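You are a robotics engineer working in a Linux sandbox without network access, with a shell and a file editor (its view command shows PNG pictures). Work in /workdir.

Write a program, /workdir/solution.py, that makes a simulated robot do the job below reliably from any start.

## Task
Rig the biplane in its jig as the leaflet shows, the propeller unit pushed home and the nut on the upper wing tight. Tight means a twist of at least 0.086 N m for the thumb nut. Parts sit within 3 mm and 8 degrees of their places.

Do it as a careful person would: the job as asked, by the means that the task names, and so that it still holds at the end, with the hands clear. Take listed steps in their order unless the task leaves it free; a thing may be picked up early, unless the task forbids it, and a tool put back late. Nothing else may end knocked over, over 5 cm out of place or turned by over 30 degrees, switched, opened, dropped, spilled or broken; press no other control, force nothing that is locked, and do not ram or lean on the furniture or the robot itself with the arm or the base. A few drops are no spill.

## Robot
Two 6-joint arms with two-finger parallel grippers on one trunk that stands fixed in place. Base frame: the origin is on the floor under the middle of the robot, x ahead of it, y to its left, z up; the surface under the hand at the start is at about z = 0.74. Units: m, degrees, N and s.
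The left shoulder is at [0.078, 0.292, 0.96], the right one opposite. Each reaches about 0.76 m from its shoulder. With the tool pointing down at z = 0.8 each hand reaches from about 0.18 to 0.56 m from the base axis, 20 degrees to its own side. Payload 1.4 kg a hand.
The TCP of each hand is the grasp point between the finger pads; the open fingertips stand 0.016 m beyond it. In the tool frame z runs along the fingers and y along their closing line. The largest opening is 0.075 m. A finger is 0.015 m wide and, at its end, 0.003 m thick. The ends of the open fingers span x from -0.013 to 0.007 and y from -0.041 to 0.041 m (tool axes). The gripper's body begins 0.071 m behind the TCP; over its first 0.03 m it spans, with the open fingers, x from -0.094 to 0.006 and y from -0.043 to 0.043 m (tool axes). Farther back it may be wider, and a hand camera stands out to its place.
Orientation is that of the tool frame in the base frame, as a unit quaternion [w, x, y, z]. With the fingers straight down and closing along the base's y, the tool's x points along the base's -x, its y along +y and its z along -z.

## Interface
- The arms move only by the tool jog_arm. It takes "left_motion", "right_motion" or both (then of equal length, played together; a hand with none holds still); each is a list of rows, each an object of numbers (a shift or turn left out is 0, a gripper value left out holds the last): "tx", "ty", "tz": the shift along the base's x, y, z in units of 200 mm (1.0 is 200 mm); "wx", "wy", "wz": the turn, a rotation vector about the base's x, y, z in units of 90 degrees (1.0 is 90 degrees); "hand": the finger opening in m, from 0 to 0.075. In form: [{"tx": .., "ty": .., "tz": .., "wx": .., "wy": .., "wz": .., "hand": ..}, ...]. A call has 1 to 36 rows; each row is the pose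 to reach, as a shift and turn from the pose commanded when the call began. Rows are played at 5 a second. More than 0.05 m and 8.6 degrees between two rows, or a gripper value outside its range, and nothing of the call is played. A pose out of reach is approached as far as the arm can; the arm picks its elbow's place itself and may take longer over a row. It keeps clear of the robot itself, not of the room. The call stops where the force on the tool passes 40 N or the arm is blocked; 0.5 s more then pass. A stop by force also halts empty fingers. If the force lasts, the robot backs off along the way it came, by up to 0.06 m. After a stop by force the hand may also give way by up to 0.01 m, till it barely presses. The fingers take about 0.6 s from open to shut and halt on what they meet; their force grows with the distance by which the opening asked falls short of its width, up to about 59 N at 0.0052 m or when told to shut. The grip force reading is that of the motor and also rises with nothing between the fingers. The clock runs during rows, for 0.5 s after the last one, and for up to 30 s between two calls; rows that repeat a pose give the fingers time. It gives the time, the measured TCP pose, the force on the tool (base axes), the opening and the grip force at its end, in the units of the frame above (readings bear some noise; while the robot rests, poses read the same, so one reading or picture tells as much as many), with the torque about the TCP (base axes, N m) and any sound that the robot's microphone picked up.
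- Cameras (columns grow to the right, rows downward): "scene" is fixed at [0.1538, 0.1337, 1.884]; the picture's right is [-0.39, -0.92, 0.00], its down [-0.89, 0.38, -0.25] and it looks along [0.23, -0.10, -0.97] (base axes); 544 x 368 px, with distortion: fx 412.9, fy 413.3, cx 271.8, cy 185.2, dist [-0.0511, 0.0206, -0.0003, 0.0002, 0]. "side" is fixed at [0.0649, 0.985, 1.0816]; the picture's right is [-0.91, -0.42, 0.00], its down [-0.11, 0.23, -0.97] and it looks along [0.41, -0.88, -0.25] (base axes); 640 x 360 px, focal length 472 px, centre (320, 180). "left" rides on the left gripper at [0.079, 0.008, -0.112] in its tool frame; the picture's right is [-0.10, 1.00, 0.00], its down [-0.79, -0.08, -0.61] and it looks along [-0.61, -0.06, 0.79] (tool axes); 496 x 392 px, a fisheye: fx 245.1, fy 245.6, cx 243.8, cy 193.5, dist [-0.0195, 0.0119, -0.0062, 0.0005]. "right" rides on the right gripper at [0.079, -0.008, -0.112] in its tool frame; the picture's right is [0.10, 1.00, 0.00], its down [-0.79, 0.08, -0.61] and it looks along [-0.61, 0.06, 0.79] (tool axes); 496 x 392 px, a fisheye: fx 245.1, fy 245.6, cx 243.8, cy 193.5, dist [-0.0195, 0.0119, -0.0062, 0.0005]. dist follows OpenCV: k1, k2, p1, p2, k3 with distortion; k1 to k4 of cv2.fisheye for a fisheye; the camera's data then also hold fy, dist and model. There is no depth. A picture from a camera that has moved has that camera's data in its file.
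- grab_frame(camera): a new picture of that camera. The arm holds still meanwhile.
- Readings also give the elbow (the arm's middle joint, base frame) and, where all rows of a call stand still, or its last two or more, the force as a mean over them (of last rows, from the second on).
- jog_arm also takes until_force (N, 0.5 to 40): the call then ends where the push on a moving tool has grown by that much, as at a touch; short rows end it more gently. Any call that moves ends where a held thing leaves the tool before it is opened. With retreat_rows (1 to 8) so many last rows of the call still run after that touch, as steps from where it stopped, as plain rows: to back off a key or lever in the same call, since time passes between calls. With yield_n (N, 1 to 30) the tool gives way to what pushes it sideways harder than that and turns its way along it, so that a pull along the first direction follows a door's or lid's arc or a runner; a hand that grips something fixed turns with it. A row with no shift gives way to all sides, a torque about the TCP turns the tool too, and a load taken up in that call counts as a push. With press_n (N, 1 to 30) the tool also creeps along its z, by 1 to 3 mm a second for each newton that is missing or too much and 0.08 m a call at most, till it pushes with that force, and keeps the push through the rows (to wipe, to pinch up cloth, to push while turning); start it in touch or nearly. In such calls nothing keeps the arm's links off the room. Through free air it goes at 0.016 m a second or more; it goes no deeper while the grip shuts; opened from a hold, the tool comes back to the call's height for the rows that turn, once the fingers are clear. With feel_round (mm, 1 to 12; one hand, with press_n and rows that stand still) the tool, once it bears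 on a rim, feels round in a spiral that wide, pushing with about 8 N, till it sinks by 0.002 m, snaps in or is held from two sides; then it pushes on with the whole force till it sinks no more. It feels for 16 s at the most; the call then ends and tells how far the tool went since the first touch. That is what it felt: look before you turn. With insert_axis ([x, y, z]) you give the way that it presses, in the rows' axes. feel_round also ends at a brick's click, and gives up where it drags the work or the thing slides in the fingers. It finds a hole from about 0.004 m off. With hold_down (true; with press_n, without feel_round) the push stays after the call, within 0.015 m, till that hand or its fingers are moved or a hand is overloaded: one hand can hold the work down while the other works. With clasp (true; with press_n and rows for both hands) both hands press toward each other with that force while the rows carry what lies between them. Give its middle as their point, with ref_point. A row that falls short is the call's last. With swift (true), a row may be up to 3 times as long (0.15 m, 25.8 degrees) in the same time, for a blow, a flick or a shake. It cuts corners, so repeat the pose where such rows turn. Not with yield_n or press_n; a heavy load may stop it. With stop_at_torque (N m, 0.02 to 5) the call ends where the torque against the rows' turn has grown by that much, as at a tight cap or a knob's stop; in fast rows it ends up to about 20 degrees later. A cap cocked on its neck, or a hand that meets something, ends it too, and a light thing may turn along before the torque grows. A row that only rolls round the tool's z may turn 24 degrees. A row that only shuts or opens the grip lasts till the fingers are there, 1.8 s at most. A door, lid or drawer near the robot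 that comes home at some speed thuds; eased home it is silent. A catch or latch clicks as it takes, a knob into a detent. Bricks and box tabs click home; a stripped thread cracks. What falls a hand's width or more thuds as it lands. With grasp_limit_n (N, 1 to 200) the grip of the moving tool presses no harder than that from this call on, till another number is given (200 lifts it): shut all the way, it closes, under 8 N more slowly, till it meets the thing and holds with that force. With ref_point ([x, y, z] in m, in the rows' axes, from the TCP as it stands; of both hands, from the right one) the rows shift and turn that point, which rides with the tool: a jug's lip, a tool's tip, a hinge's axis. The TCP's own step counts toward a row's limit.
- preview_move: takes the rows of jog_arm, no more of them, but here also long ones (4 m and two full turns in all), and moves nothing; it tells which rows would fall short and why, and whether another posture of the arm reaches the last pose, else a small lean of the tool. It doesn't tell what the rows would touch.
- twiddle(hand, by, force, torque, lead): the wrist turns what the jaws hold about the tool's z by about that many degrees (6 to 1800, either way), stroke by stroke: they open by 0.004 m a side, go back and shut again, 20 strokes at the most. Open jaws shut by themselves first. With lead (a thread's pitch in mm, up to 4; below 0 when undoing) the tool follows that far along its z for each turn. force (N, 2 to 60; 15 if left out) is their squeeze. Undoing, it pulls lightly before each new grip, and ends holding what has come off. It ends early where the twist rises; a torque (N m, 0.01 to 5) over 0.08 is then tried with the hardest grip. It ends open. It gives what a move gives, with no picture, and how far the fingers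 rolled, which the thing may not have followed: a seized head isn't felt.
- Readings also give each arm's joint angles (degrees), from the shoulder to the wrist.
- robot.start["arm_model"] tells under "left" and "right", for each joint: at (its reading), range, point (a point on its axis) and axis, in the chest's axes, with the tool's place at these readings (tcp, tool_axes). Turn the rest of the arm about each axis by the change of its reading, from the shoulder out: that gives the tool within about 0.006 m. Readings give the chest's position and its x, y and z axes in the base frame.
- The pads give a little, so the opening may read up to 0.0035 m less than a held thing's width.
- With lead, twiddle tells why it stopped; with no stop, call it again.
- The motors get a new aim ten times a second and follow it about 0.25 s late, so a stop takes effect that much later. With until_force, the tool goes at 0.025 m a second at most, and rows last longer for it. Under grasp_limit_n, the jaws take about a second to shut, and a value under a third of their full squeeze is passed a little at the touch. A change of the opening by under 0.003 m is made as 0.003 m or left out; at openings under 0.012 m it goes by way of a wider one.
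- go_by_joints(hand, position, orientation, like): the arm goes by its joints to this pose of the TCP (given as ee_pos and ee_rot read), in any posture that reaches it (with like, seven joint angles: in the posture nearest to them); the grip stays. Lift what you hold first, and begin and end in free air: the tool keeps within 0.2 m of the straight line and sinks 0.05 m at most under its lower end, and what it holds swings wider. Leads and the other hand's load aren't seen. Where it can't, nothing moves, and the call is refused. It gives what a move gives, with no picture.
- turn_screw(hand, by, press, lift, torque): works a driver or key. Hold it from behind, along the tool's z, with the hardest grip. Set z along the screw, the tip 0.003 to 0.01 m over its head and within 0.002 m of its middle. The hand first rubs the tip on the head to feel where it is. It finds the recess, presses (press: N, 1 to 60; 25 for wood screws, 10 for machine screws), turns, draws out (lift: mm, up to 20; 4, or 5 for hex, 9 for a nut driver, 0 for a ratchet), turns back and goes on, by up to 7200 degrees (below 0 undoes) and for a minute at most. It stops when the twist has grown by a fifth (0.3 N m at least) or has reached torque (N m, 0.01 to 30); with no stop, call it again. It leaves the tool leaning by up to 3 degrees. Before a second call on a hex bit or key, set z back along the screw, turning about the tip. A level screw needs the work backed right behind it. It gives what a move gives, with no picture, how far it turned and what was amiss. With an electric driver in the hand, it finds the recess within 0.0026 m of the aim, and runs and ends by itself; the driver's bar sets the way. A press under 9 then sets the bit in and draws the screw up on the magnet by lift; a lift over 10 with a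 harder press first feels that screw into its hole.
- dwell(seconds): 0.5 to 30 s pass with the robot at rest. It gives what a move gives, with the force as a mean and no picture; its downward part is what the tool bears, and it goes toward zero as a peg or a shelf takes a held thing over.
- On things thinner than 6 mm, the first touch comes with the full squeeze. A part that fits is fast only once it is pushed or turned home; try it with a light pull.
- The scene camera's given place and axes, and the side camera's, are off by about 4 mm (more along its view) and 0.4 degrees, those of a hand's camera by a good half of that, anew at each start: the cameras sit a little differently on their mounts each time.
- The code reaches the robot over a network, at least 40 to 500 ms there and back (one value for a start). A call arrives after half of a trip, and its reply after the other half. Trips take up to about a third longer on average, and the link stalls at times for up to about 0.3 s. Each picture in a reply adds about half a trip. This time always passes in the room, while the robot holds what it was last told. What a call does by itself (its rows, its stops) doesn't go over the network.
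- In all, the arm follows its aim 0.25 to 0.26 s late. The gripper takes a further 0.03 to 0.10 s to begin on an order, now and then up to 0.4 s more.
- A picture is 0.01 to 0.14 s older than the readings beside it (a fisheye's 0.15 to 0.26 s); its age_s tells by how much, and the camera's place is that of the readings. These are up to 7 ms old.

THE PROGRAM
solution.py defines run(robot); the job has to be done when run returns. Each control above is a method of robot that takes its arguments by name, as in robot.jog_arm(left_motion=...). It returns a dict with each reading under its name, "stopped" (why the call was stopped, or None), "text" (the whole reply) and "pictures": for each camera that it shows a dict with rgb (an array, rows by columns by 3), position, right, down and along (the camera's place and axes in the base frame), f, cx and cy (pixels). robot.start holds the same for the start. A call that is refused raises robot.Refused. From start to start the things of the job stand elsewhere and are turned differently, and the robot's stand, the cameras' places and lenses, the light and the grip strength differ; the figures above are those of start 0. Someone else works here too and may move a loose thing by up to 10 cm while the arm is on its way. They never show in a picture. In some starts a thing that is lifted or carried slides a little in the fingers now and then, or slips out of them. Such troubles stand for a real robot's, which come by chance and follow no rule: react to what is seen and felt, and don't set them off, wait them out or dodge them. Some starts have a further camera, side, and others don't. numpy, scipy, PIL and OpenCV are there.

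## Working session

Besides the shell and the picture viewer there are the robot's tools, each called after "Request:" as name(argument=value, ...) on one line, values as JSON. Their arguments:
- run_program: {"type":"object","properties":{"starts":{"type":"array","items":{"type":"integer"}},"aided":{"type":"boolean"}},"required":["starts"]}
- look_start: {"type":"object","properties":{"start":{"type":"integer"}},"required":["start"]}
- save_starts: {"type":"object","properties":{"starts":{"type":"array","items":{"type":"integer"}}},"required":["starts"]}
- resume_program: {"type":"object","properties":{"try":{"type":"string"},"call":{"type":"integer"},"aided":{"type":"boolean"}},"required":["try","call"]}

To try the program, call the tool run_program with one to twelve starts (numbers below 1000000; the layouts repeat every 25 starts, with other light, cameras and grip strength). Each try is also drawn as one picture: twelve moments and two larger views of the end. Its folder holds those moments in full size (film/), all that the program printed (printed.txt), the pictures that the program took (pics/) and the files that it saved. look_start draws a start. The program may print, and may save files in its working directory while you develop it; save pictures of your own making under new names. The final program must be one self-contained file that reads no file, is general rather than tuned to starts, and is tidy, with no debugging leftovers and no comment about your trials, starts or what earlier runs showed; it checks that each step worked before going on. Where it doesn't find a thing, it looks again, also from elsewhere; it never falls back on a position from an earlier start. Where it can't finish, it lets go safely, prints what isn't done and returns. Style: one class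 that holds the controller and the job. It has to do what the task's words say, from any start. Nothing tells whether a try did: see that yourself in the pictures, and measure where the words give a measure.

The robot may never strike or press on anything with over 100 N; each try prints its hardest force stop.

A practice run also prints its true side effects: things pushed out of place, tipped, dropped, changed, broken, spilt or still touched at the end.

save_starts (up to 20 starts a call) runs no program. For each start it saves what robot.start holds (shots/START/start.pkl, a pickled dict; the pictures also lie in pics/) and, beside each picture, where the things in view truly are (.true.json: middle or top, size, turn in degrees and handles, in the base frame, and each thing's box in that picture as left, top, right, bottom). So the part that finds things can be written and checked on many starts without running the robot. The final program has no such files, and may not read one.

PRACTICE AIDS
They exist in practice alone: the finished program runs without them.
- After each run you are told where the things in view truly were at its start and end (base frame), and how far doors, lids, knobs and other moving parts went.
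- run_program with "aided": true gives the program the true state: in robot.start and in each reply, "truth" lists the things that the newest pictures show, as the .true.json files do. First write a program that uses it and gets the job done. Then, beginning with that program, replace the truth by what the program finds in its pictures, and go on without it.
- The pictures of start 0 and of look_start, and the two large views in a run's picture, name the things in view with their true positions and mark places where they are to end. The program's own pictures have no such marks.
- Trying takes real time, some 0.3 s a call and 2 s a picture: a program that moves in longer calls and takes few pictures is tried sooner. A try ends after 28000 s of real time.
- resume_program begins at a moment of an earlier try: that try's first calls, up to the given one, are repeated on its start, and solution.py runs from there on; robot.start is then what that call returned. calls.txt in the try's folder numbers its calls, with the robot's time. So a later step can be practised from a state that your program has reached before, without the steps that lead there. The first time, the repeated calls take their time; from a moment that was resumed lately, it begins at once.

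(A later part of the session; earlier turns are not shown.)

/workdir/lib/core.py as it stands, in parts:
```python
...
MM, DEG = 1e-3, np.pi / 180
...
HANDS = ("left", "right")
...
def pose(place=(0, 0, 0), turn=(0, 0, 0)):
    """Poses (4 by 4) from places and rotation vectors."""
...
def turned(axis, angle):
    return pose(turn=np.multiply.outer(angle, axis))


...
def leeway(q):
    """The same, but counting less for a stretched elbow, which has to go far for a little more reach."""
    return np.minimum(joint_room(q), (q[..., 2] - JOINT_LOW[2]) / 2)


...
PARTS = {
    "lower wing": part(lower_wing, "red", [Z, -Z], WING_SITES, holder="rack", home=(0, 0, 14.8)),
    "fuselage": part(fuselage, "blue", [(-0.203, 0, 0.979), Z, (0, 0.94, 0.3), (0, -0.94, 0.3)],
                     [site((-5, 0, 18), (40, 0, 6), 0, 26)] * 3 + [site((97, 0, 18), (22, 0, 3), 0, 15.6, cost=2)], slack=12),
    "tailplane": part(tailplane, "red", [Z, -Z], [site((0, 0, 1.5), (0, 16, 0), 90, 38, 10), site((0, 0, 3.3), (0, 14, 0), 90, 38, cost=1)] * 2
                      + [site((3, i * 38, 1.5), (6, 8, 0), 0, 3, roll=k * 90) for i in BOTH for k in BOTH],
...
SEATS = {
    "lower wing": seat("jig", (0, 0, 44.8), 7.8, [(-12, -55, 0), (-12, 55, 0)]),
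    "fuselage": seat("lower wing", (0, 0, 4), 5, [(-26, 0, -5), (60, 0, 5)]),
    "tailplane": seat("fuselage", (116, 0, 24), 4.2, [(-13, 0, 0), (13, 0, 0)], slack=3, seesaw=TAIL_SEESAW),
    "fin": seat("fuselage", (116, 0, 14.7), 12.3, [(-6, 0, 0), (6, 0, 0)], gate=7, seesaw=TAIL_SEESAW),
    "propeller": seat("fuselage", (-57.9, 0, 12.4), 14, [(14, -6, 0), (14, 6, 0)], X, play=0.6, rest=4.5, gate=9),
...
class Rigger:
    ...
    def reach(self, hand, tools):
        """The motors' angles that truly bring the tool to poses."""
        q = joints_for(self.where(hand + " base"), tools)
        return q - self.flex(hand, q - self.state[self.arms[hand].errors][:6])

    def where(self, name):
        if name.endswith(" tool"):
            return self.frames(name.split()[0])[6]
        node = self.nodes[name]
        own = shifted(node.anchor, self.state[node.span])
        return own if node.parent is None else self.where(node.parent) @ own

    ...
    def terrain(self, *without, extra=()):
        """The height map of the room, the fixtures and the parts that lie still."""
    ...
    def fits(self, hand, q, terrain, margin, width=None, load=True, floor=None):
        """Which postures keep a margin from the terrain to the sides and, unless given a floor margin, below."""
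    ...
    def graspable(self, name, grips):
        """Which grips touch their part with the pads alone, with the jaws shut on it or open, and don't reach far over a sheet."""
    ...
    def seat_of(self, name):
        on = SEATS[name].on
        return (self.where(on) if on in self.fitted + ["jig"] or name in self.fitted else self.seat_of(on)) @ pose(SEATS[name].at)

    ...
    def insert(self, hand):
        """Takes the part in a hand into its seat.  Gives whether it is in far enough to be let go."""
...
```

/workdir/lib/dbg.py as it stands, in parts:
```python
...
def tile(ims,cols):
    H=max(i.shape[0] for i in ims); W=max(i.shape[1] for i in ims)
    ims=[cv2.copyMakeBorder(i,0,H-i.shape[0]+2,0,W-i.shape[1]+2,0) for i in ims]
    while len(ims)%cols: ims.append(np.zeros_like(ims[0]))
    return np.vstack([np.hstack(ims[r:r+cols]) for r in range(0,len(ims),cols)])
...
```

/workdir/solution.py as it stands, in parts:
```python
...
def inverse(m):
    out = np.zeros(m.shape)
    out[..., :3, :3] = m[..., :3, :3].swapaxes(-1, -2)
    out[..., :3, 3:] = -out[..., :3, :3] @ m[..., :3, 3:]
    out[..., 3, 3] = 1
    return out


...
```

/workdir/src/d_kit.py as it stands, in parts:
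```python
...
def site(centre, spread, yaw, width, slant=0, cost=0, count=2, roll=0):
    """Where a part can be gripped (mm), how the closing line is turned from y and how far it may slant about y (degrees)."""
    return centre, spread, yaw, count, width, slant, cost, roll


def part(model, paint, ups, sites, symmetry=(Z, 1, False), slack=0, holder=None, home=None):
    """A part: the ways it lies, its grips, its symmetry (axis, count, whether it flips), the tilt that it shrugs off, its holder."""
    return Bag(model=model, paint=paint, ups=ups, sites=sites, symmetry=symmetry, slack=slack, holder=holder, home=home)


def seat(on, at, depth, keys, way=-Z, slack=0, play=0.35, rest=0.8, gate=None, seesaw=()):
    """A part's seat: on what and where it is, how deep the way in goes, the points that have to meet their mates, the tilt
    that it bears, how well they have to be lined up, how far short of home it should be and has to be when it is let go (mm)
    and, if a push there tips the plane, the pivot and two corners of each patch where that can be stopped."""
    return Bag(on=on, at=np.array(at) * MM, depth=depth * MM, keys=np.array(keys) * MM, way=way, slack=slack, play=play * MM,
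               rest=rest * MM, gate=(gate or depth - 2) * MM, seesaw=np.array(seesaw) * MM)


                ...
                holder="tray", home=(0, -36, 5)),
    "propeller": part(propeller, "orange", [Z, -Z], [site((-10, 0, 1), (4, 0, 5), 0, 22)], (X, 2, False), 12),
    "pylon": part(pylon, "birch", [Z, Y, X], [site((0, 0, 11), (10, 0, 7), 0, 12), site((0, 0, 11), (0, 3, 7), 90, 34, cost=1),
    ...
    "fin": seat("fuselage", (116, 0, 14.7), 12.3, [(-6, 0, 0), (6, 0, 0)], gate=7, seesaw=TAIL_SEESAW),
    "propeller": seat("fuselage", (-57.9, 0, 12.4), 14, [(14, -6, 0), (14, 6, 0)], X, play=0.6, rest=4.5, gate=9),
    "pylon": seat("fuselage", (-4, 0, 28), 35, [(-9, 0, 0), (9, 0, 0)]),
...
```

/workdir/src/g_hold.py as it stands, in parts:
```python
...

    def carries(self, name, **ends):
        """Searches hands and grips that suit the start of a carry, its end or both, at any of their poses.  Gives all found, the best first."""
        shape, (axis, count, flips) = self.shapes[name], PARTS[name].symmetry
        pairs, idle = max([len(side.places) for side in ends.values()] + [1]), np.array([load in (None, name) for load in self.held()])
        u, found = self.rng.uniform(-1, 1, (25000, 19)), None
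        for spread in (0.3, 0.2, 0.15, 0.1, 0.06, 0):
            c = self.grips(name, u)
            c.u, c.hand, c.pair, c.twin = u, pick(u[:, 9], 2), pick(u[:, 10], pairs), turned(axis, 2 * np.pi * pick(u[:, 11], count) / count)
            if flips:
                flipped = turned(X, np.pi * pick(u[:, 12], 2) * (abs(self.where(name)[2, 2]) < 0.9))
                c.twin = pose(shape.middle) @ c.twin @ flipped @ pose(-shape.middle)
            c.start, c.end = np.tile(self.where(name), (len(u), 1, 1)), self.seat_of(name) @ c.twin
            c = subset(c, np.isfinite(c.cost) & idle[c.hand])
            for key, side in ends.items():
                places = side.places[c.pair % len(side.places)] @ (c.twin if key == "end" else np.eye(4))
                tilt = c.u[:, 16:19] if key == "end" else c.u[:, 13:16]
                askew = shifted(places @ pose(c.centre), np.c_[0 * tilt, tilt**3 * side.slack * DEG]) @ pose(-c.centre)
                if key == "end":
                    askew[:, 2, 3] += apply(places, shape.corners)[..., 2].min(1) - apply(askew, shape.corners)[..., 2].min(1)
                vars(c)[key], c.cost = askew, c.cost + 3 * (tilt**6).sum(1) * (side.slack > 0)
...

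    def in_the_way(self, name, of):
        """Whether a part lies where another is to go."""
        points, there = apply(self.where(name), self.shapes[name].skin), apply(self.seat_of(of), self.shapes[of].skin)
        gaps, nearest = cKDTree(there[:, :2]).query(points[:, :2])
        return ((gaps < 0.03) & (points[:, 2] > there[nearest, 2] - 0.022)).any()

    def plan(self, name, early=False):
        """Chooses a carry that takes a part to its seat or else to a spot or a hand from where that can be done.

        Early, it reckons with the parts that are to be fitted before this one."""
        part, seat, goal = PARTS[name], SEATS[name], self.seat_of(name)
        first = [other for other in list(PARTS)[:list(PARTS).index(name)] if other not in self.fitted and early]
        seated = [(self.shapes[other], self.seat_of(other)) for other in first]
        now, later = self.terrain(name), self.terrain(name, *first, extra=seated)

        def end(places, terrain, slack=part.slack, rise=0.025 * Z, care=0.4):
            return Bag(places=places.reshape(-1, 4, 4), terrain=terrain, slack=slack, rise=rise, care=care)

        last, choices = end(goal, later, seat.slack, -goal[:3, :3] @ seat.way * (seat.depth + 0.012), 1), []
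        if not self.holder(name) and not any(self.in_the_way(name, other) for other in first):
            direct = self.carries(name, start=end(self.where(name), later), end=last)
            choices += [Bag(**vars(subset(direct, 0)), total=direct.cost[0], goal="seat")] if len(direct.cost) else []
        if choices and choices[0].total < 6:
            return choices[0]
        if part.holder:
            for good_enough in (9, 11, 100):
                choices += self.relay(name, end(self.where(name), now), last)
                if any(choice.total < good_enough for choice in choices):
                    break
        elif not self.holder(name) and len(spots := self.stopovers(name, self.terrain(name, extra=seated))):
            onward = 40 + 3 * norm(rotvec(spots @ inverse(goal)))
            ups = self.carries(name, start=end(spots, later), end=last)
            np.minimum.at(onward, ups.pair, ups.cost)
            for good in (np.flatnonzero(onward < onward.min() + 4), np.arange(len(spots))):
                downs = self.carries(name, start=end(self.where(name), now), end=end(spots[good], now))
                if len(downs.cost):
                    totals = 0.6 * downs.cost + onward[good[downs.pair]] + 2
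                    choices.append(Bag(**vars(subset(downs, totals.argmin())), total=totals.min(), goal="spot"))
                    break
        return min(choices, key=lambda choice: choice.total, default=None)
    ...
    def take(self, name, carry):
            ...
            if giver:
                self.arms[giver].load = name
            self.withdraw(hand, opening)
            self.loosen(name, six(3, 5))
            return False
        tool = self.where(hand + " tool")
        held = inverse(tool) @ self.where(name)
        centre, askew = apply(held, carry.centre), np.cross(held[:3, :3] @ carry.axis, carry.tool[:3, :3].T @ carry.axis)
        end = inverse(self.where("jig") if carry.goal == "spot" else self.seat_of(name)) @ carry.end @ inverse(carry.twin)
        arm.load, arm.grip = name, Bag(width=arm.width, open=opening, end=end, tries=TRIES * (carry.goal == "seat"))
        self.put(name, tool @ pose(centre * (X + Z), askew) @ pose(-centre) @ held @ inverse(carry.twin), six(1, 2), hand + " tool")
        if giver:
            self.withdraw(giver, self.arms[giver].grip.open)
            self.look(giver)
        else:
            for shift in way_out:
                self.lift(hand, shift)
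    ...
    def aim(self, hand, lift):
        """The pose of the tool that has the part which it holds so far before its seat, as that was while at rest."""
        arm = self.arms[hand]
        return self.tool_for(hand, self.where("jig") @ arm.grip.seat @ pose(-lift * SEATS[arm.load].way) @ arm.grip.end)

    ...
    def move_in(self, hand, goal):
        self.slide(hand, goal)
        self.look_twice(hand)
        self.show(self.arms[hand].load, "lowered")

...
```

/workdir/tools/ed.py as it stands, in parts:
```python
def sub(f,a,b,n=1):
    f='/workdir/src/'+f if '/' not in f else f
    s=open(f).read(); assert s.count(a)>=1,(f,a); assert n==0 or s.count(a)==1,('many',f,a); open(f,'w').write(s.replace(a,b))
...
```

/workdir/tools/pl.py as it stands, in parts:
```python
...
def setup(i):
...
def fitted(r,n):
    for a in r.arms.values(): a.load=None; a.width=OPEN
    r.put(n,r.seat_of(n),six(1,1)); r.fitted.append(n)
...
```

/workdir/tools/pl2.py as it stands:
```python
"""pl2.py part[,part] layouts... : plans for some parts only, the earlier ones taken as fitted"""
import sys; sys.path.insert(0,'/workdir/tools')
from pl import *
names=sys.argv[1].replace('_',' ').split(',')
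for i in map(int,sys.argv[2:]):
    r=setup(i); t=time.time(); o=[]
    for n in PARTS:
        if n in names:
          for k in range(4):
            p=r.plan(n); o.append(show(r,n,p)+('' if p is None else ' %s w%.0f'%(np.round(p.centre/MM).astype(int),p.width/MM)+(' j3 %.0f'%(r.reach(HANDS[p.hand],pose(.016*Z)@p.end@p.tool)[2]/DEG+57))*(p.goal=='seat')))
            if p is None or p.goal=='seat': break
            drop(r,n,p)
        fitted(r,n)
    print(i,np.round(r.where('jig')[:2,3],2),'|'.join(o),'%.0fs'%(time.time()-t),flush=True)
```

```bash
cd /workdir && export OMP_NUM_THREADS=1 OPENBLAS_NUM_THREADS=1; cat > /tmp/p1.py <<'EOF'
import sys; sys.path.insert(0,'/workdir/tools')
from pl import *
n='propeller'
for i in map(int,sys.argv[1:]):
    r=setup(i)
    for k in list(PARTS)[:4]: fitted(r,k)
    seat=SEATS[n]; goal=r.seat_of(n); ter=r.terrain(n)
    print(i,r.where('jig')[:2,3])
    for h in HANDS:
      for lean in (0,5,10,15,20,25,30,35,40):
        o=[]
        for cx,cz,depth in ((-10,5,4.5),(-13,5,4.5),(-13,5,0),(-14,6,-2)):
            tool=pose(np.array([cx,0,cz])*MM)@turned(Y,np.pi-lean*DEG)@pose(np.array([2-.15*depth,0,-depth])*MM)
            g=r.graspable(n,Bag(tool=tool[None],width=np.array([.022])))[0]
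            t=(goal@tool)[None]; w=np.array([.022])
            q,backed,risen=(r.reach(h,x) for x in (t,t@pose(-.03*Z),pose(-.026*X)@t))
            o.append('%s room %3.0f seat %d%d back %d hover %d%d'%('G' if g else '-',min(leeway(q)[0],leeway(risen)[0])/DEG,r.fits(h,q,ter,MM,w,False,.5*MM)[0],r.fits(h,q,ter,MM,w+.016,False,.5*MM)[0],r.fits(h,backed,ter,3*MM,w+.016,False)[0],r.fits(h,risen,ter,3*MM,w+.016,False)[0],r.fits(h,risen,ter,-6*MM,w+.016,False)[0]))
        print(h[0],lean,' | '.join(o))
EOF
python3 /tmp/p1.py 18 4; sed -n 179,215p src/b_models.py
```

```text
18 [0.41 0.12]
l 0 G room  34 seat 01 back 1 hover 11 | G room  35 seat 01 back 1 hover 11 | - room  35 seat 01 back 1 hover 11 | - room  35 seat 01 back 1 hover 11
l 5 G room  37 seat 01 back 1 hover 11 | G room  38 seat 01 back 1 hover 11 | G room  38 seat 01 back 1 hover 11 | - room  38 seat 01 back 1 hover 11
l 10 G room  40 seat 01 back 1 hover 11 | G room  40 seat 01 back 1 hover 11 | G room  40 seat 01 back 1 hover 11 | - room  40 seat 01 back 1 hover 11
l 15 G room  42 seat 01 back 1 hover 11 | - room  43 seat 01 back 1 hover 01 | G room  43 seat 01 back 1 hover 11 | - room  43 seat 01 back 1 hover 01
l 20 G room  40 seat 01 back 1 hover 01 | - room  40 seat 01 back 1 hover 00 | - room  40 seat 01 back 1 hover 00 | - room  39 seat 01 back 1 hover 00
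l 25 G room  36 seat 01 back 1 hover 00 | - room  35 seat 01 back 0 hover 00 | - room  35 seat 01 back 0 hover 00 | - room  35 seat 01 back 0 hover 00
l 30 G room  32 seat 01 back 0 hover 00 | - room  31 seat 01 back 0 hover 00 | - room  31 seat 01 back 0 hover 00 | - room  31 seat 01 back 0 hover 00
l 35 G room  28 seat 01 back 0 hover 00 | - room  27 seat 01 back 0 hover 00 | - room  27 seat 01 back 0 hover 00 | - room  27 seat 01 back 0 hover 00
l 40 - room  24 seat 01 back 0 hover 00 | - room  23 seat 00 back 0 hover 00 | - room  23 seat 01 back 0 hover 00 | - room  23 seat 01 back 0 hover 00
r 0 G room -20 seat 00 back 0 hover 11 | G room -20 seat 00 back 0 hover 11 | - room -13 seat 00 back 0 hover 11 | - room -10 seat 00 back 0 hover 11
r 5 G room   2 seat 01 back 0 hover 11 | G room   2 seat 01 back 0 hover 11 | G room   3 seat 01 back 1 hover 11 | - room   3 seat 01 back 1 hover 11
r 10 G room   7 seat 01 back 1 hover 11 | G room   8 seat 01 back 1 hover 11 | G room   8 seat 01 back 1 hover 11 | - room   8 seat 01 back 1 hover 11
r 15 G room  11 seat 01 back 1 hover 11 | - room  12 seat 01 back 1 hover 01 | G room  12 seat 01 back 1 hover 11 | - room  12 seat 01 back 1 hover 01
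r 20 G room  15 seat 01 back 1 hover 01 | - room  15 seat 01 back 1 hover 00 | - room  15 seat 01 back 1 hover 00 | - room  15 seat 01 back 1 hover 00
r 25 G room  18 seat 01 back 1 hover 00 | - room  18 seat 01 back 0 hover 00 | - room  18 seat 01 back 0 hover 00 | - room  18 seat 01 back 0 hover 00
r 30 G room  20 seat 01 back 0 hover 00 | - room  20 seat 01 back 0 hover 00 | - room  20 seat 01 back 0 hover 00 | - room  20 seat 01 back 0 hover 00
r 35 G room  22 seat 01 back 0 hover 00 | - room  23 seat 01 back 0 hover 00 | - room  23 seat 01 back 0 hover 00 | - room  23 seat 01 back 0 hover 00
r 40 - room  25 seat 01 back 0 hover 00 | - room  25 seat 00 back 0 hover 00 | - room  25 seat 01 back 0 hover 00 | - room  25 seat 01 back 0 hover 00
4 [ 0.41 -0.08]
l 0 G room   6 seat 01 back 1 hover 11 | G room   7 seat 01 back 1 hover 11 | - room   8 seat 01 back 1 hover 11 | - room   8 seat 01 back 1 hover 11
l 5 G room  11 seat 01 back 1 hover 11 | G room  12 seat 01 back 1 hover 11 | G room  12 seat 01 back 1 hover 11 | - room  12 seat 01 back 1 hover 11
l 10 G room  15 seat 01 back 1 hover 11 | G room  15 seat 01 back 1 hover 11 | G room  15 seat 01 back 1 hover 11 | - room  16 seat 01 back 1 hover 11
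l 15 G room  18 seat 01 back 1 hover 11 | - room  18 seat 01 back 1 hover 01 | G room  18 seat 01 back 1 hover 11 | - room  19 seat 01 back 1 hover 01
l 20 G room  21 seat 01 back 1 hover 01 | - room  21 seat 01 back 1 hover 00 | - room  21 seat 01 back 1 hover 00 | - room  21 seat 01 back 1 hover 00
l 25 G room  23 seat 01 back 1 hover 00 | - room  24 seat 01 back 0 hover 00 | - room  24 seat 01 back 0 hover 00 | - room  24 seat 01 back 0 hover 00
l 30 G room  26 seat 01 back 0 hover 00 | - room  26 seat 01 back 0 hover 00 | - room  26 seat 01 back 0 hover 00 | - room  26 seat 01 back 0 hover 00
l 35 G room  28 seat 01 back 0 hover 00 | - room  28 seat 01 back 0 hover 00 | - room  28 seat 01 back 0 hover 00 | - room  28 seat 01 back 0 hover 00
l 40 - room  30 seat 01 back 0 hover 00 | - room  30 seat 00 back 0 hover 00 | - room  30 seat 01 back 0 hover 00 | - room  30 seat 01 back 0 hover 00
r 0 G room  32 seat 01 back 1 hover 11 | G room  32 seat 01 back 1 hover 11 | - room  33 seat 01 back 1 hover 11 | - room  33 seat 01 back 1 hover 11
r 5 G room  35 seat 01 back 1 hover 11 | G room  35 seat 01 back 1 hover 11 | G room  35 seat 01 back 1 hover 11 | - room  35 seat 01 back 1 hover 11
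r 10 G room  37 seat 01 back 1 hover 11 | G room  38 seat 01 back 1 hover 11 | G room  38 seat 01 back 1 hover 11 | - room  38 seat 01 back 1 hover 11
r 15 G room  40 seat 01 back 1 hover 11 | - room  40 seat 01 back 1 hover 01 | G room  40 seat 01 back 1 hover 11 | - room  40 seat 01 back 1 hover 01
r 20 G room  42 seat 01 back 1 hover 01 | - room  42 seat 01 back 1 hover 00 | - room  43 seat 01 back 1 hover 00 | - room  43 seat 01 back 1 hover 00
r 25 G room  41 seat 01 back 1 hover 00 | - room  41 seat 01 back 0 hover 00 | - room  41 seat 01 back 0 hover 00 | - room  40 seat 01 back 0 hover 00
r 30 G room  37 seat 01 back 0 hover 00 | - room  37 seat 01 back 0 hover 00 | - room  37 seat 01 back 0 hover 00 | - room  37 seat 01 back 0 hover 00
r 35 G room  33 seat 01 back 0 hover 00 | - room  33 seat 01 back 0 hover 00 | - room  33 seat 01 back 0 hover 00 | - room  33 seat 01 back 0 hover 00
r 40 - room  29 seat 01 back 0 hover 00 | - room  29 seat 00 back 0 hover 00 | - room  29 seat 01 back 0 hover 00 | - room  29 seat 01 back 0 hover 00
def finger(k, *corners):
    """A piece of a finger from corners (x, inner y, outer y, z)."""
    return hull([(x, k * y, z) for x, inner, outer, z in corners for y in (inner, outer)], "robot")


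# Where shut fingers can push: a place (mm), its normal and how far (degrees) that may be from the push.
FINGER_FACES = [((0.5, 0, 16), Z, 35)] + [((-2, k * 4.2, 8), (0, k * 0.985, 0.17), 7) for k in BOTH]
FINGERTIP = np.array([(x, y, 16) for x in (-6, 7) for y in (-3, 3)]) * MM
FINGER_BACKS = np.array([(x, k * (3 + 0.175 * back), 16 - back) for x in (-6, 7) for k in BOTH for back in range(17)]) * MM
FINGER_RIMS = [[(-6, 0.2, 14), (-13.6, 0.2, 5.4), (-17.8, 0.1, 0), (-46, 2.4, -27.2)],
               [(6.6, 24.5, -53.2), (6.4, 11.2, -21.1), (5.9, 7.3, -9.2), (6.7, 2.5, 13.9)]]


def robot_pieces():
    """Each piece of an arm: its link (6 is the tool), its jaw, the spacing of its skin, its solids."""
    pieces = []
    for k in BOTH:
        pieces += [(6, k, 2.5, [finger(k, (7, 0, 3, 16), (-6, 0, 3, 16), (7, 0, 5.8, 0), (-18.5, 0, 5, 0))]),
                   (6, k, 6, [finger(k, (7, 0, 5.8, 0), (-18.5, 0, 5, 0), (7, 0, 14.5, -28), (-48, 2, 11, -28))]),
                   (6, k, 14, [finger(k, (8, 0, 14.5, -28), (-48, 2, 11, -28), (8, 6, 27, -56), (-94, 6, 22, -42), (-94, 6, 33, -66), (0, 6, 30, -66))])]
    camera = prism([(88, -105), (70, -119), (84, -137), (102, -123)], -19, 19, "robot", None, 1)
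    return pieces + [(6, 0, 14, [box(-94, 7, -43, 43, -95, -57, "robot")]), (6, 0, 7, [camera]),
                     (6, 0, 12, [box(-15, 80, -10, 10, -133, -118, "robot")]), (6, 0, 24, [rod(-44, 0, 33, -195, -95, "robot")]),
                     (3, 0, 30, [box(-35, 105, -38, 38, -35, 75, "robot")]),
                     (2, 0, 40, [prism([(-35, -35), (-35, 35), (50, 95), (245, 95), (245, 25), (40, -35)], -40, 40, "robot", None, 1)]),
                     (1, 0, 50, [box(-38, 38, -48, 48, 60, 295, "robot")])]


def skin_of(corners, spacing):
    """Points all over a convex solid."""
    points = []
    for triangle in corners[ConvexHull(corners).simplices]:
        n = int(2 * norm(triangle - np.roll(triangle, 1, 0)).max() / spacing) + 1
        i, j = np.triu_indices(n + 1)
        points.append(np.c_[i, j - i, n - j] / n @ triangle)
    points = np.vstack(points)
    order = np.argsort(-norm(points - corners.mean(0)))
```

```bash
cd /workdir && diff /tmp/src_ctx14/g_hold.py src/g_hold.py | head -150; grep -hE "propeller" runs/04[235]_start*/log.txt | grep -E "take propeller True" | cut -c1-120 | head -50
```

```text
95c95,96
<         free[free] = self.fits(hand, backed[free], end.terrain, 2.5 * MM, widths[free], False)
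---
>         for before in (backed, risen)[:1 + (end.rise[2] < 0.01)]:
>             free[free] = self.fits(hand, before[free], end.terrain, 3 * MM, widths[free], False)
224c225
<         return (self.where(on) if on in self.fitted + ["jig"] else self.seat_of(on)) @ pose(SEATS[name].at)
---
>         return (self.where(on) if on in self.fitted + ["jig"] or name in self.fitted else self.seat_of(on)) @ pose(SEATS[name].at)
251c252,255
<             choices += self.relay(name, end(self.where(name), now), last)
---
>             for good_enough in (9, 11, 100):
>                 choices += self.relay(name, end(self.where(name), now), last)
>                 if any(choice.total < good_enough for choice in choices):
>                     break
277c281
<             seen, goal = self.sees(self.look(hand), name), self.where(name) @ grip @ pose(-back * Z)
---
>             seen, goal = self.sees(self.look(hand), name) or giver, self.where(name) @ grip @ pose(-back * Z)
301c305,306
<             self.lift(hand, way_out)
---
>             for shift in way_out:
>                 self.lift(hand, shift)
305,306c310,311
<     def withdraw(self, hand, opening=None):
<         """Opens the jaws, if asked to, and draws the hand back along its fingers."""
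---
>     def withdraw(self, hand, opening=None, aside=0 * X):
>         """Opens the jaws, if asked to, and draws the hand back along its fingers, with a shift aside."""
309c314
<         self.slide(hand, self.where(hand + " tool") @ pose(-0.03 * Z))
---
>         self.slide(hand, pose(aside) @ self.where(hand + " tool") @ pose(-0.03 * Z))
316c321
<         """Opens the jaws and draws back from the part, which may settle by so much."""
---
>         """Opens the jaws and draws back from the part, which may settle by so much, and away from any blades."""
320c325
<         self.withdraw(hand, arm.grip.open)
---
>         self.withdraw(hand, arm.grip.open, self.where(name)[:3, 0] * 0.012 * (name == "propeller"))
391c396
<         spots, outward = self.rng.uniform(patches[:, 0], patches[:, 1]), unit((seat.at - pivot) * (X + Y))
---
>         spots, outward = self.rng.uniform(patches.min(1), patches.max(1)), unit((seat.at - pivot) * (X + Y))
469,473c474,480
<         """The shift that gets a part clear: out of its seat if it is in there, else upward."""
<         seat = SEATS[name]
<         if norm(np.cross(self.gaps(name), seat.way)).max() < 6 * MM and abs(self.height(name)) < seat.depth + 1 * MM:
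<             return -self.seat_of(name)[:3, :3] @ seat.way * (seat.depth - self.height(name) + 0.012)
<         return 0.025 * Z
---
>         """The shifts that get a part clear: out of its seat if it is in there, else upward.
>         A fuselage that has ridden up goes back over its seat first, or its wheels would lift the wing."""
>         seat, axes = SEATS[name], self.seat_of(name)[:3, :3]
>         aside = self.gaps(name).mean(0) + self.height(name) * seat.way
>         if norm(aside) > (16 if name == "fuselage" else 6) * MM or abs(self.height(name)) > seat.depth + 1 * MM:
>             return [0.025 * Z]
>         return [1.5 * MM * Z - axes @ aside] * int(name == "fuselage" and norm(aside) > 2 * MM) + [-axes @ seat.way * (seat.depth - self.height(name) + 0.012)]
541c548,549
<             if seat.way[2] and 7.5 * MM < hover < 17 * MM:
---
>             askew = norm(difference(goal, tool)[3:]) > (2.2 + attempt / 6) * DEG
>             if seat.way[2] and 7.5 * MM < hover < 17 * MM and not askew:
546c554
<             elif not 1 * MM < hover < 7.5 * MM:
---
>             elif askew or not 1 * MM < hover < 7.5 * MM:
597c605
<                 self.edge_on(hand, inside - 0.5 * MM)
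---
>                 self.edge_on(hand, inside - 1.5 * MM)
601c609
<             if not self.is_within(name, inside):
---
>             if seat.way[2] and not self.is_within(name, inside):
608c616
<         for force in (0, 2, 0, 3, 0, 3, 0):
---
>         for force in (0, 2, 0, 3, 0, 3, 0) if seat.way[2] else (0, 0):
614c622
<                 self.move_in(hand, pose(-0.7 * MM * Z) @ self.aim(hand, 0))
---
>                 self.move_in(hand, self.aim(hand, -0.7 * MM))
[433] take propeller True width 21.3 force 26.8 off plan [-1.08  0.16 -2.03 -0.14 -0.56 -0.64]
[600] take propeller True width 21.4 force 27.7 off plan [-1.16  0.02 -0.59  0.01  0.43  0.  ]
[406] take propeller True width 21.3 force 27.3 off plan [-0.2  -0.24 -0.28 -0.29  0.06  0.25]
[336] take propeller True width 21.4 force 26.5 off plan [ 0.05  0.09 -0.91  0.66 -1.51  0.65]
[419] take propeller True width 21.4 force 26.4 off plan [ 0.08  0.31 -0.05 -0.74 -1.    0.31]
[581] take propeller True width 21.3 force 28.8 off plan [ 0.85 -0.27  0.27  0.4   0.06  0.68]
[328] take propeller True width 21.4 force 25.6 off plan [ 1.44 -0.01  0.18  0.14 -0.59  0.43]
[328] take propeller True width 21.4 force 28.4 off plan [ 2.58 -0.03  0.21 -0.26  1.19 -0.13]
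[526] take propeller True width 21.2 force 26.2 off plan [-0.48  0.54 -1.24  0.07 -1.22  0.07]
[607] take propeller True width 21.2 force 26.3 off plan [-0.31 -0.01 -1.01  0.    0.05 -0.  ]
[364] take propeller True width 21.4 force 28.1 off plan [ 0.05 -0.22 -0.97 -0.1  -0.04  0.25]
[448] take propeller True width 21.4 force 28.5 off plan [-0.06 -0.45 -0.63  0.16 -0.55  0.78]
[393] take propeller True width 21.2 force 28.1 off plan [-0.13 -0.1  -0.11  0.28  0.08 -0.03]
[392] take propeller True width 21.5 force 26.9 off plan [ 1.07 -0.47  0.99  0.9  -0.47  0.52]
[370] take propeller True width 21.7 force 26.5 off plan [-0.5   0.51  0.37 -0.61  0.44 -0.55]
[422] take propeller True width 21.4 force 27.0 off plan [ 0.4   0.02  0.21 -0.8  -0.19 -0.22]
[443] take propeller True width 21.3 force 28.8 off plan [-0.16 -0.07 -1.46 -0.28  0.25 -0.14]
[424] take propeller True width 21.2 force 27.5 off plan [-0.56  0.43 -0.65 -0.24  0.42 -0.18]
[326] take propeller True width 21.5 force 27.4 off plan [ 1.29  0.4   0.11  0.58 -0.97  1.13]
[437] take propeller True width 21.1 force 28.0 off plan [ 0.97  0.56 -6.14  0.53 -1.76 -0.02]
[343] take propeller True width 21.6 force 26.7 off plan [ 1.2  -0.43  1.   -0.32  1.03  2.34]
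[382] take propeller True width 21.3 force 27.5 off plan [ 0.85  0.72 -0.93  0.02 -0.34  0.44]
[322] take propeller True width 21.5 force 30.1 off plan [ 0.99 -0.57 -6.48 -1.43 -8.7  -0.59]
[418] take propeller True width 21.1 force 28.1 off plan [ 0.33 -1.95  0.21 -0.29  0.05  0.17]
[450] take propeller True width 21.1 force 27.3 off plan [ 1.5   0.52 -0.21  0.73 -0.09  0.3 ]
[481] take propeller True width 21.1 force 29.2 off plan [-0.26  0.72  0.04 -2.74  1.36  0.64]
[365] take propeller True width 21.5 force 26.4 off plan [ 1.17 -1.52 -0.02  1.07  0.28  0.95]
[386] take propeller True width 21.3 force 30.1 off plan [-1.14 -0.12 -0.09 -0.43  0.31  1.11]
[391] take propeller True width 21.5 force 27.1 off plan [ 0.36  0.34  0.41  1.15  1.17 -0.16]
[325] take propeller True width 21.2 force 27.6 off plan [ 0.34 -0.52 -0.93 -0.4  -1.66  0.3 ]
[413] take propeller True width 21.2 force 26.3 off plan [ 0.69 -3.08 -1.33 -0.54 -1.1  -0.07]
[433] take propeller True width 21.2 force 27.5 off plan [-2.86  0.91 -0.32 -0.73  0.2  -0.56]
[392] take propeller True width 21.2 force 26.1 off plan [ 0.29 -0.35 -0.28  0.63 -0.84 -0.03]
[469] take propeller True width 21.2 force 27.5 off plan [-0.33  0.85  0.12  0.17 -0.52  0.11]
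[389] take propeller True width 21.4 force 28.7 off plan [ 0.92  0.89 -0.82 -1.72  0.39  0.12]
[338] take propeller True width 21.6 force 30.7 off plan [2.03 0.99 0.45 0.96 0.57 3.31]
[480] take propeller True width 21.3 force 28.1 off plan [ 0.25 -0.63 -1.57 -0.41 -1.81  1.02]
```

```bash
cd /workdir && for d in runs/04[35]_start*; do echo "== $d"; awk '/MARK ready propeller/{f=1} /MARK fitted propeller/{f=0} f' $d/log.txt | grep -E "swung|lowered|shaken|confirm propeller|pressed|TROUBLE|ABORT" | cut -c1-125 | tail -5; done
```

```text
== runs/043_start200
[426]     swung gaps [-12.53   0.14   0.61 -12.6    0.14   0.71] rot [0.46 0.55 0.33] doubt 0.34
[430]     shaken gaps [-3.45 -0.16 -0.68 -3.49 -0.16 -0.57] rot [ 0.51 -3.52  0.21] doubt 0.65
[434]     confirm propeller gaps [-3.35  0.2  -0.32 -3.23  0.2  -0.32] rot [-0.01 -5.5  -0.57] doubt 0.68
== runs/043_start201
[426]     swung gaps [-12.05  -0.45   0.04 -11.97  -0.45   0.03] rot [-0.03 -0.8  -0.41] doubt 0.33
[430]     shaken gaps [-5.23 -0.14 -1.07 -5.39 -0.14 -1.  ] rot [ 0.35 -4.49  0.77] doubt 0.69
[434]     confirm propeller gaps [-6.58  0.23  0.17 -6.63  0.23  0.1 ] rot [-0.29 -8.79  0.25] doubt 0.62
== runs/043_start208
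[401]     shaken gaps [-13.27   1.6    1.37 -13.43   1.6    1.54] rot [0.8  0.05 0.75] doubt 0.34
[422]     swung gaps [-12.29  -0.21   0.29 -12.21  -0.22   0.37] rot [ 0.4  -0.17 -0.39] doubt 0.34
[426]     shaken gaps [-4.56 -0.36 -0.4  -4.49 -0.36 -0.28] rot [ 0.6  -3.6  -0.36] doubt 0.69
[430]     confirm propeller gaps [-4.15 -0.27 -0.55 -4.13 -0.27 -0.58] rot [-0.14 -6.68 -0.05] doubt 0.65
[450]     pressed gaps [-78.73   6.3  -50.38 -81.24 -17.39 -51.41] rot [-173.82   18.21    3.89] doubt 6.36
== runs/043_start209
[443]     swung gaps [-11.47   0.78   0.89 -11.4    0.78   0.99] rot [ 0.49 -0.55 -0.32] doubt 0.36
[446]     lowered gaps [-1.11  0.82 -0.24 -1.17  0.82 -0.21] rot [ 0.12 -0.12  0.29] doubt 0.35
[450]     confirm propeller gaps [-1.59  0.24 -1.56 -1.58  0.24 -1.57] rot [-0.05 -3.3  -0.01] doubt 0.61
== runs/043_start210
[467]     swung gaps [-11.76  -1.4   -0.2  -11.65  -1.4   -0.16] rot [ 0.19 -0.49 -0.52] doubt 0.34
[470]     lowered gaps [-1.25 -0.77 -0.96 -1.17 -0.77 -0.97] rot [-0.07 -0.26 -0.36] doubt 0.33
[474]     confirm propeller gaps [-1.65 -0.41 -1.36 -1.5  -0.41 -1.37] rot [-0.07 -3.84 -0.7 ] doubt 0.60
== runs/043_start212
== runs/043_start213
== runs/043_start215
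== runs/043_start216
== runs/043_start217
[558]     shaken gaps [-13.84   1.07   0.77 -13.87   1.07   0.77] rot [ 0.01 -0.11  0.15] doubt 0.30
[578]     swung gaps [-11.36   1.22   0.81 -11.29   1.22   0.88] rot [ 0.32 -1.1  -0.33] doubt 0.31
[581]     lowered gaps [-1.71 -0.05 -0.73 -1.75 -0.05 -0.77] rot [-0.18 -0.05  0.18] doubt 0.30
[585]     confirm propeller gaps [-1.89 -0.04 -1.51 -1.92 -0.04 -1.57] rot [-0.28 -3.55  0.16] doubt 0.51
[607]     pressed gaps [-1.79  0.24 -1.17 -1.75  0.24 -1.23] rot [-0.29 -1.7  -0.18] doubt 1.13
== runs/043_start219
[359]     swung gaps [-12.74   0.03   0.58 -12.79   0.03   0.55] rot [-0.16 -0.38  0.22] doubt 0.31
[363]     shaken gaps [-6.73  0.45 -0.6  -6.76  0.45 -0.6 ] rot [ 0.02 -3.11  0.15] doubt 0.53
[367]     confirm propeller gaps [-7.08  0.19 -0.03 -6.81  0.18 -0.07] rot [-0.27 -9.06 -1.27] doubt 0.48
== runs/043_start220
[458]     swung gaps [-13.15  -0.29   0.68 -13.13  -0.3    0.61] rot [-0.31 -0.24 -0.07] doubt 0.36
[462]     shaken gaps [-13.2   -0.27   0.97 -13.27  -0.27   0.81] rot [-0.77 -0.52  0.33] doubt 0.36
[484]     swung gaps [-10.8    0.22   0.6  -10.58   0.22   0.54] rot [-0.31 -1.33 -1.06] doubt 0.34
[487]     lowered gaps [-1.33  0.44 -1.34 -1.35  0.44 -1.4 ] rot [-0.3  -0.1   0.09] doubt 0.33
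[491]     confirm propeller gaps [-1.86  0.43 -1.56 -1.79  0.43 -1.59] rot [-0.15 -2.37 -0.33] doubt 0.66
== runs/045_start302
[385]     lowered gaps [-10.45  -1.17  -2.35 -10.47  -1.18  -2.74] rot [-1.84  0.59  0.08] doubt 0.43
[386] TROUBLE the propeller didn't go in
[411]     swung gaps [-11.54  -1.39   0.62 -11.41  -1.39   0.68] rot [ 0.24 -0.72 -0.64] doubt 0.36
[414]     lowered gaps [-0.4  -0.24 -0.73 -0.39 -0.24 -0.7 ] rot [ 0.16 -0.05 -0.06] doubt 0.35
[418]     confirm propeller gaps [-0.78  0.06 -1.53 -1.03  0.06 -1.57] rot [-0.13 -1.72  1.17] doubt 0.65
== runs/045_start303
[413]     swung gaps [-12.09   0.42   0.21 -11.86   0.42   0.25] rot [ 0.18 -0.81 -1.12] doubt 0.37
[416]     lowered gaps [-2.88 -0.19 -0.26 -2.86 -0.19 -0.32] rot [-0.25  0.02 -0.11] doubt 0.37
[420]     confirm propeller gaps [-3.27 -0.01 -1.58 -3.23 -0.01 -1.6 ] rot [-0.12 -3.8  -0.16] doubt 0.63
== runs/045_start305
[354]     swung gaps [-10.58  -0.57  -0.58 -10.57  -0.57  -0.59] rot [-0.06 -0.76 -0.04] doubt 0.37
[357]     lowered gaps [ 0.39  0.33 -0.53  0.29  0.33 -0.54] rot [-0.04 -0.3   0.49] doubt 0.37
[361]     confirm propeller gaps [-1.25  0.25 -1.45 -1.36  0.25 -1.48] rot [-0.12 -3.79  0.52] doubt 0.69
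== runs/045_start307
[561]     swung gaps [-13.48  -1.1    0.74 -13.44  -1.1    0.68] rot [-0.28  0.2  -0.17] doubt 0.36
[565]     shaken gaps [-4.86 -0.94  2.13 -5.04 -0.94  1.93] rot [-0.96 -1.09  0.9 ] doubt 0.37
[618]     swung gaps [-11.29  -0.02   0.37 -11.45  -0.02   0.32] rot [-0.2  -0.37  0.76] doubt 0.36
[621]     lowered gaps [ 0.37  0.26 -0.8   0.33  0.26 -0.78] rot [ 0.11 -0.3   0.21] doubt 0.36
[625]     confirm propeller gaps [-0.71  0.29 -1.26 -0.81  0.29 -1.32] rot [-0.25 -2.69  0.49] doubt 0.71
== runs/045_start311
[418]     swung gaps [-13.24  -0.09   0.25 -13.19  -0.09   0.32] rot [ 0.34 -0.08 -0.23] doubt 0.35
[422]     shaken gaps [-5.52 -0.67 -1.01 -5.54 -0.67 -0.87] rot [ 0.67 -3.8   0.1 ] doubt 0.71
[426]     shaken gaps [-4.06 -0.08 -0.51 -3.91 -0.08 -0.71] rot [-0.99 -5.33 -0.66] doubt 0.40
[429]     lowered gaps [-5.26  1.6  -0.6  -5.37  1.59 -1.05] rot [-2.19  1.17  0.47] doubt 0.93
[433]     confirm propeller gaps [-4.38  0.26 -0.95 -4.42  0.26 -1.11] rot [-0.75 -4.45  0.2 ] doubt 0.63
== runs/045_start314
[415]     swung gaps [-12.05  -1.02  -0.11 -11.97  -1.02   0.1 ] rot [ 0.96  0.15 -0.36] doubt 0.35
[419]     shaken gaps [-1.74 -1.37 -0.81 -1.56 -1.37 -0.85] rot [-0.19 -4.14 -0.88] doubt 0.67
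[422]     lowered gaps [-2.   -0.32 -0.89 -2.03 -0.32 -0.85] rot [0.2  0.06 0.13] doubt 0.39
[426]     confirm propeller gaps [-2.56 -0.28 -1.67 -2.63 -0.28 -1.69] rot [-0.1  -3.27  0.34] doubt 0.62
== runs/045_start318
[525] TROUBLE the propeller wasn't found
[562] TROUBLE the propeller wasn't found
[597] TROUBLE the propeller wasn't found
[639] TROUBLE the propeller wasn't found
[676] TROUBLE the propeller wasn't found
== runs/045_start321
[939] TROUBLE the fin wasn't found
[1057] TROUBLE the fin couldn't be gripped
[1146] TROUBLE the fin wasn't found
[1215] TROUBLE the fin wasn't found
[1320] TROUBLE the fin wasn't found
== runs/045_start324
== runs/045_start325
[526]     swung gaps [-13.5    0.29   0.66 -13.6    0.29   0.79] rot [ 0.65 -0.13  0.46] doubt 0.34
[530]     shaken gaps [-13.38   0.02   0.91 -13.55   0.02   0.99] rot [ 0.36 -0.35  0.82] doubt 0.35
[603]     swung gaps [-11.42  -0.03   0.39 -11.35  -0.03   0.44] rot [ 0.24 -0.22 -0.36] doubt 0.36
[606]     lowered gaps [-0.32  0.19 -0.15 -0.31  0.19 -0.11] rot [ 0.19 -0.01 -0.05] doubt 0.34
[610]     confirm propeller gaps [-1.84 -0.09 -1.2  -1.64 -0.09 -1.3 ] rot [-0.5  -4.12 -0.93] doubt 0.62
== runs/045_start341
[364]     swung gaps [-11.27  -0.71   0.26 -11.04  -0.71   0.33] rot [ 0.31 -0.55 -1.06] doubt 0.38
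[367]     lowered gaps [-0.92 -0.31 -1.02 -0.88 -0.31 -1.03] rot [-0.03  0.01 -0.18] doubt 0.37
[371]     confirm propeller gaps [-1.36 -0.24 -1.91 -1.25 -0.24 -1.84] rot [ 0.33 -1.6  -0.56] doubt 0.66
[391]     pressed gaps [-1.55  0.58 -1.23 -1.57  0.58 -1.22] rot [ 0.05 -1.84  0.1 ] doubt 1.15
== runs/045_start345
[518]     swung gaps [-13.41  -0.59   0.87 -13.41  -0.59   0.93] rot [0.3  0.25 0.01] doubt 0.32
[522]     shaken gaps [-13.53  -0.7    0.99 -13.68  -0.7    0.97] rot [-0.08  0.01  0.73] doubt 0.32
[538]     swung gaps [-10.55   0.18   0.53 -10.47   0.18   0.55] rot [ 0.05 -0.77 -0.35] doubt 0.32
[541]     lowered gaps [-0.75  0.3  -0.69 -0.82  0.3  -0.72] rot [-0.18 -0.27  0.33] doubt 0.31
[545]     confirm propeller gaps [-1.15 -0.06 -1.34 -1.21 -0.06 -1.36] rot [-0.1  -3.44  0.3 ] doubt 0.62
```

```bash
cd /workdir && export OMP_NUM_THREADS=1 OPENBLAS_NUM_THREADS=1; cp -r src /tmp/src_ctx15; cat > /tmp/e1.py <<'EOF'
import sys; sys.path.insert(0,'/workdir/tools')
from ed import *
f='g_hold.py'
sub(f,'''    def carries(self, name, **ends):
        """Searches hands and grips that suit the start of a carry, its end or both, at any of their poses.  Gives all found, the best first."""''',
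'''    def carries(self, name, hints=(), **ends):
        """Searches hands and grips that suit the start of a carry, its end or both, at any of their poses.  Gives all found, the best first.

        Hints are the numbers of carries that are known to suit the end."""''')
sub(f,'''        u, found = self.rng.uniform(-1, 1, (25000, 19)), None
''','''        u, found = self.rng.uniform(-1, 1, (25000, 19)), None
        if len(hints):
            u[:1500] = np.where(np.isin(np.arange(19), (10, 11, 12, 13, 14, 15)), u[:1500], self.rng.choice(hints, 1500))
''')
sub(f,'''        last, choices = end(goal, later, seat.slack, -goal[:3, :3] @ seat.way * (seat.depth + 0.012), 1), []
''','''        last = end(goal @ pose(-seat.short * seat.way), later, seat.slack, -goal[:3, :3] @ seat.way * (seat.depth + 0.012), 1)
        hints, choices = () if part.holder else self.carries(name, end=last).u[:300], []
''')
sub(f,'direct = self.carries(name, start=end(self.where(name), later), end=last)','direct = self.carries(name, hints, start=end(self.where(name), later), end=last)')
sub(f,'ups = self.carries(name, start=end(spots, later), end=last)','ups = self.carries(name, hints, start=end(spots, later), end=last)')
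f='d_kit.py'
sub(f,'rest=0.8, gate=None, seesaw=()):','rest=0.8, gate=None, short=0, seesaw=()):')
sub(f,'''that it bears, how well they have to be lined up, how far short of home it should be and has to be when it is let go (mm)
    and, if a push there tips the plane, the pivot and two corners of each patch where that can be stopped."""''',
'''that it bears, how well they have to be lined up, how far short of home it should be and has to be when it is let go and
    how far short the hand aims (mm) and, if a push there tips the plane, the pivot and two corners of each patch where that
    can be stopped."""''')
sub(f,'gate=(gate or depth - 2) * MM, seesaw','gate=(gate or depth - 2) * MM, short=short * MM, seesaw')
sub(f,'rest=4.5, gate=9)','rest=4.5, gate=9, short=1.5)')
sub(f,'[site((-10, 0, 1), (4, 0, 5), 0, 22)], (X, 2, False), 12)','[site((-10, 0, 1), (4, 0, 5), 0, 22), site((-11, 0, 4), (2, 0, 2), 0, 22)], (X, 2, False), 12)')
EOF
cat tools/ed.py; python3 /tmp/e1.py && python3 build.py && ((timeout 400 python3 tools/pl2.py propeller 18 18 5 4 4 1 7 > /tmp/g1.txt 2>&1) & (timeout 400 python3 tools/pl2.py propeller 10 11 19 0 16 2 6 8 > /tmp/g2.txt 2>&1); wait; cat /tmp/g1.txt /tmp/g2.txt)
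```

```text
def sub(f,a,b,n=1):
    f='/workdir/src/'+f if '/' not in f else f
    s=open(f).read(); assert s.count(a)>=1,(f,a); assert n==0 or s.count(a)==1,('many',f,a); open(f,'w').write(s.replace(a,b))
def cut(f,a,b,new):
    """replace from the start of a up to (not including) b"""
    f='/workdir/src/'+f if '/' not in f else f
    s=open(f).read(); i=s.index(a); j=len(s) if b is None else s.index(b,i+1); open(f,'w').write(s[:i]+new+s[j:])
18 [0.42 0.12] pro r 3 L13 [-13   0   5] w22 j3 18 7s
18 [0.42 0.12] pro r 3 L13 [-13   0   5] w22 j3 18 7s
5 [0.42 0.12] pro r 3 L12 [-13   0   6] w22 j3 17 7s
4 [ 0.42 -0.08] pro r 3 L11 [-12   0   6] w22 j3 74 7s
4 [ 0.42 -0.08] pro r 3 L11 [-12   0   6] w22 j3 74 6s
1 [0.42 0.02] pro r 3 L13 [-12   0   6] w22 j3 55 6s
7 [ 0.42 -0.08] pro r 3 L13 [-12   0   5] w22 j3 77 7s
10 [0.42 0.06] pro r 3 L13 [-11   0   5] w22 j3 39 7s
11 [0.42 0.02] pro r 3 L12 [-12   0   6] w22 j3 54 7s
19 [0.42 0.06] pro r 3 L11 [-12   0   6] w22 j3 37 6s
0 [0.46 0.12] pro r 2 L29 [-12   0   5] w22 j3 27 6s
16 [ 0.52 -0.03] pro r 2 L27 [-11   0   4] w22 j3 58 6s
2 [ 0.46 -0.08] pro r 2 L26 [-11   0   4] w22 j3 79 6s
6 [0.46 0.02] pro r 2 L25 [-11   0   5] w22 j3 56 5s
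8 [0.46 0.02] pro r 2 L25 [-11   0   5] w22 j3 56 6s
```

```bash
cd /workdir && export OMP_NUM_THREADS=1 OPENBLAS_NUM_THREADS=1; cat > /tmp/e2.py <<'EOF'
import sys; sys.path.insert(0,'/workdir/tools')
from ed import *
f='g_hold.py'
sub(f,'''    def in_the_way(self, name, of):''','''    def target(self, name):
        """Where a hand is to take a part: to its seat or just short of it."""
        return self.seat_of(name) @ pose(-SEATS[name].short * SEATS[name].way)

    def in_the_way(self, name, of):''')
sub(f,'part, seat, goal = PARTS[name], SEATS[name], self.seat_of(name)','part, seat, goal = PARTS[name], SEATS[name], self.target(name)')
sub(f,'last = end(goal @ pose(-seat.short * seat.way), later','last = end(goal, later')
sub(f,'''else self.seat_of(name)) @ carry.end @ inverse(carry.twin)''','''else self.target(name)) @ carry.end @ inverse(carry.twin)''')
sub(f,'np.tile(self.where(name), (len(u), 1, 1)), self.seat_of(name) @ c.twin','np.tile(self.where(name), (len(u), 1, 1)), self.target(name) @ c.twin')
sub(f,'self.move_in(hand, self.aim(hand, -0.7 * MM))','self.move_in(hand, self.aim(hand, seat.short - 0.7 * MM))')
EOF
python3 /tmp/e2.py; grep -n "target" src/*.py | grep -v "def view\|viewpoints" | cut -c1-170 | head -40; python3 build.py; python3 -m pyflakes solution.py 2>&1 | head; ((timeout 500 python3 tools/pl.py 18 4 0 > /tmp/g1.txt 2>&1) & (timeout 500 python3 tools/pl.py 16 2 13 > /tmp/g2.txt 2>&1); wait; cat /tmp/g1.txt /tmp/g2.txt)
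```

```text
src/f_move.py:50:    def send(self, hand, targets, opening=None, **options):
src/f_move.py:54:        for target in np.clip(targets, JOINT_LOW - 2.5 * DEG, JOINT_HIGH + 2.5 * DEG):
src/f_move.py:55:            ends = links(arm.base, np.array([tools[-1] if tools else arm.command, target]))[:, 6]
src/f_move.py:58:            tools += list(np.linspace(tools[-1] if tools else arm.command, target, count + 1)[1:])
src/f_move.py:191:        offset = target - arm.base[:3, 3]
src/f_move.py:196:        turns[:, :3, 3] = target - (turns[:, :3, :3] @ local[..., None])[..., 0]
src/f_move.py:201:        return q[np.argsort(self.doubts_from(hand, q, target, names, reference) * (1 + 0.04 * norm(q - arm.q)))]
src/f_move.py:203:    def doubts_from(self, hand, postures, target, names, reference):
src/f_move.py:206:                  or name not in ("bench", "leaflet") and norm(self.middle(name) - target) < 0.2]
src/g_hold.py:118:            c.start, c.end = np.tile(self.where(name), (len(u), 1, 1)), self.target(name) @ c.twin
src/g_hold.py:231:    def target(self, name):
src/g_hold.py:245:        part, seat, goal = PARTS[name], SEATS[name], self.target(name)
src/g_hold.py:307:        end = inverse(self.where("jig") if carry.goal == "spot" else self.target(name)) @ carry.end @ inverse(carry.twin)
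src/h_job.py:81:            target = self.middle(name)
src/h_job.py:82:            hand = next((hand for hand in self.nearer(target) if self.clear(hand) and self.view(hand, target, [name], distances=(0.15, 0.28))), None)
src/h_job.py:87:                if not self.search(shot, name, target):
src/h_job.py:89:                if (self.fit(shot, [name], 0.4) or 0) < 0.4 or norm(self.middle(name) - target) > 0.03:
src/h_job.py:107:            target = apply(self.where("jig"), (x, y, 0))
src/h_job.py:108:            hand = self.nearer(target)[0]
src/h_job.py:109:            if self.clear(hand) and self.view(hand, target, [hand + " tool"], distances=(0.25, 0.35)):
python3.13: No module named pyflakes
18 early fus r>SPOT 3 L10|low l 1 L13|fus r 0 L21|tai l 6 L10|fin r 2 L53|pro r 3 L13|pyl r 2 L33|lef r 2 L66|rig r 0 L8|upp l 1 L6|nut r 2 L32 50s
4 early fus r>SPOT 2 L8|early pyl r>SPOT 51 L5|low l 1 L3|fus r 0 L3|tai l 7 L51|fin r 0 L23|pro r 3 L13|pyl r 7 L67|lef r 0 L7|rig r 0 L4|upp l 1 L13|nut r 5 L5 78s
0 early fus r>SPOT 3 L7|low l 1 L1|fus l 0 L32|tai l>HAND 7 L26|tai r>HAND 6 L90|tai l 4 L89|fin r 8 L60|pro r 2 L28|pyl l 1 L10|lef r 4 L70|rig r 0 L19|upp l 1 L9|nut r 2 L33 68s
16 low l 1 L19|fus r 0 L18|tai l>HAND 11 L6|tai r>HAND 7 L90|tai l 4 L89|fin r 1 L47|pro r 2 L29|pyl r 2 L31|lef r 1 L36|rig r 1 L21|upp l 1 L27|nut r 2 L19 54s
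2 early fus r>SPOT 3 L9|low l 1 L17|fus r 0 L6|tai l>HAND 7 L3|tai r>HAND 7 L90|tai l 4 L89|fin r 1 L32|pro r 2 L28|pyl r 2 L28|lef r 0 L26|rig r 0 L17|upp l 1 L20|nut r 1 L2 59s
13 early fus r>SPOT 3 L12|low l 1 L5|fus r 0 L11|tai l>HAND 7 L11|tai r>HAND 7 L90|tai l 4 L89|fin r 1 L45|pro r 2 L27|pyl r 3 L38|lef r 1 L38|rig r 0 L12|upp l 1 L6|nut r 3 L54 61s
```

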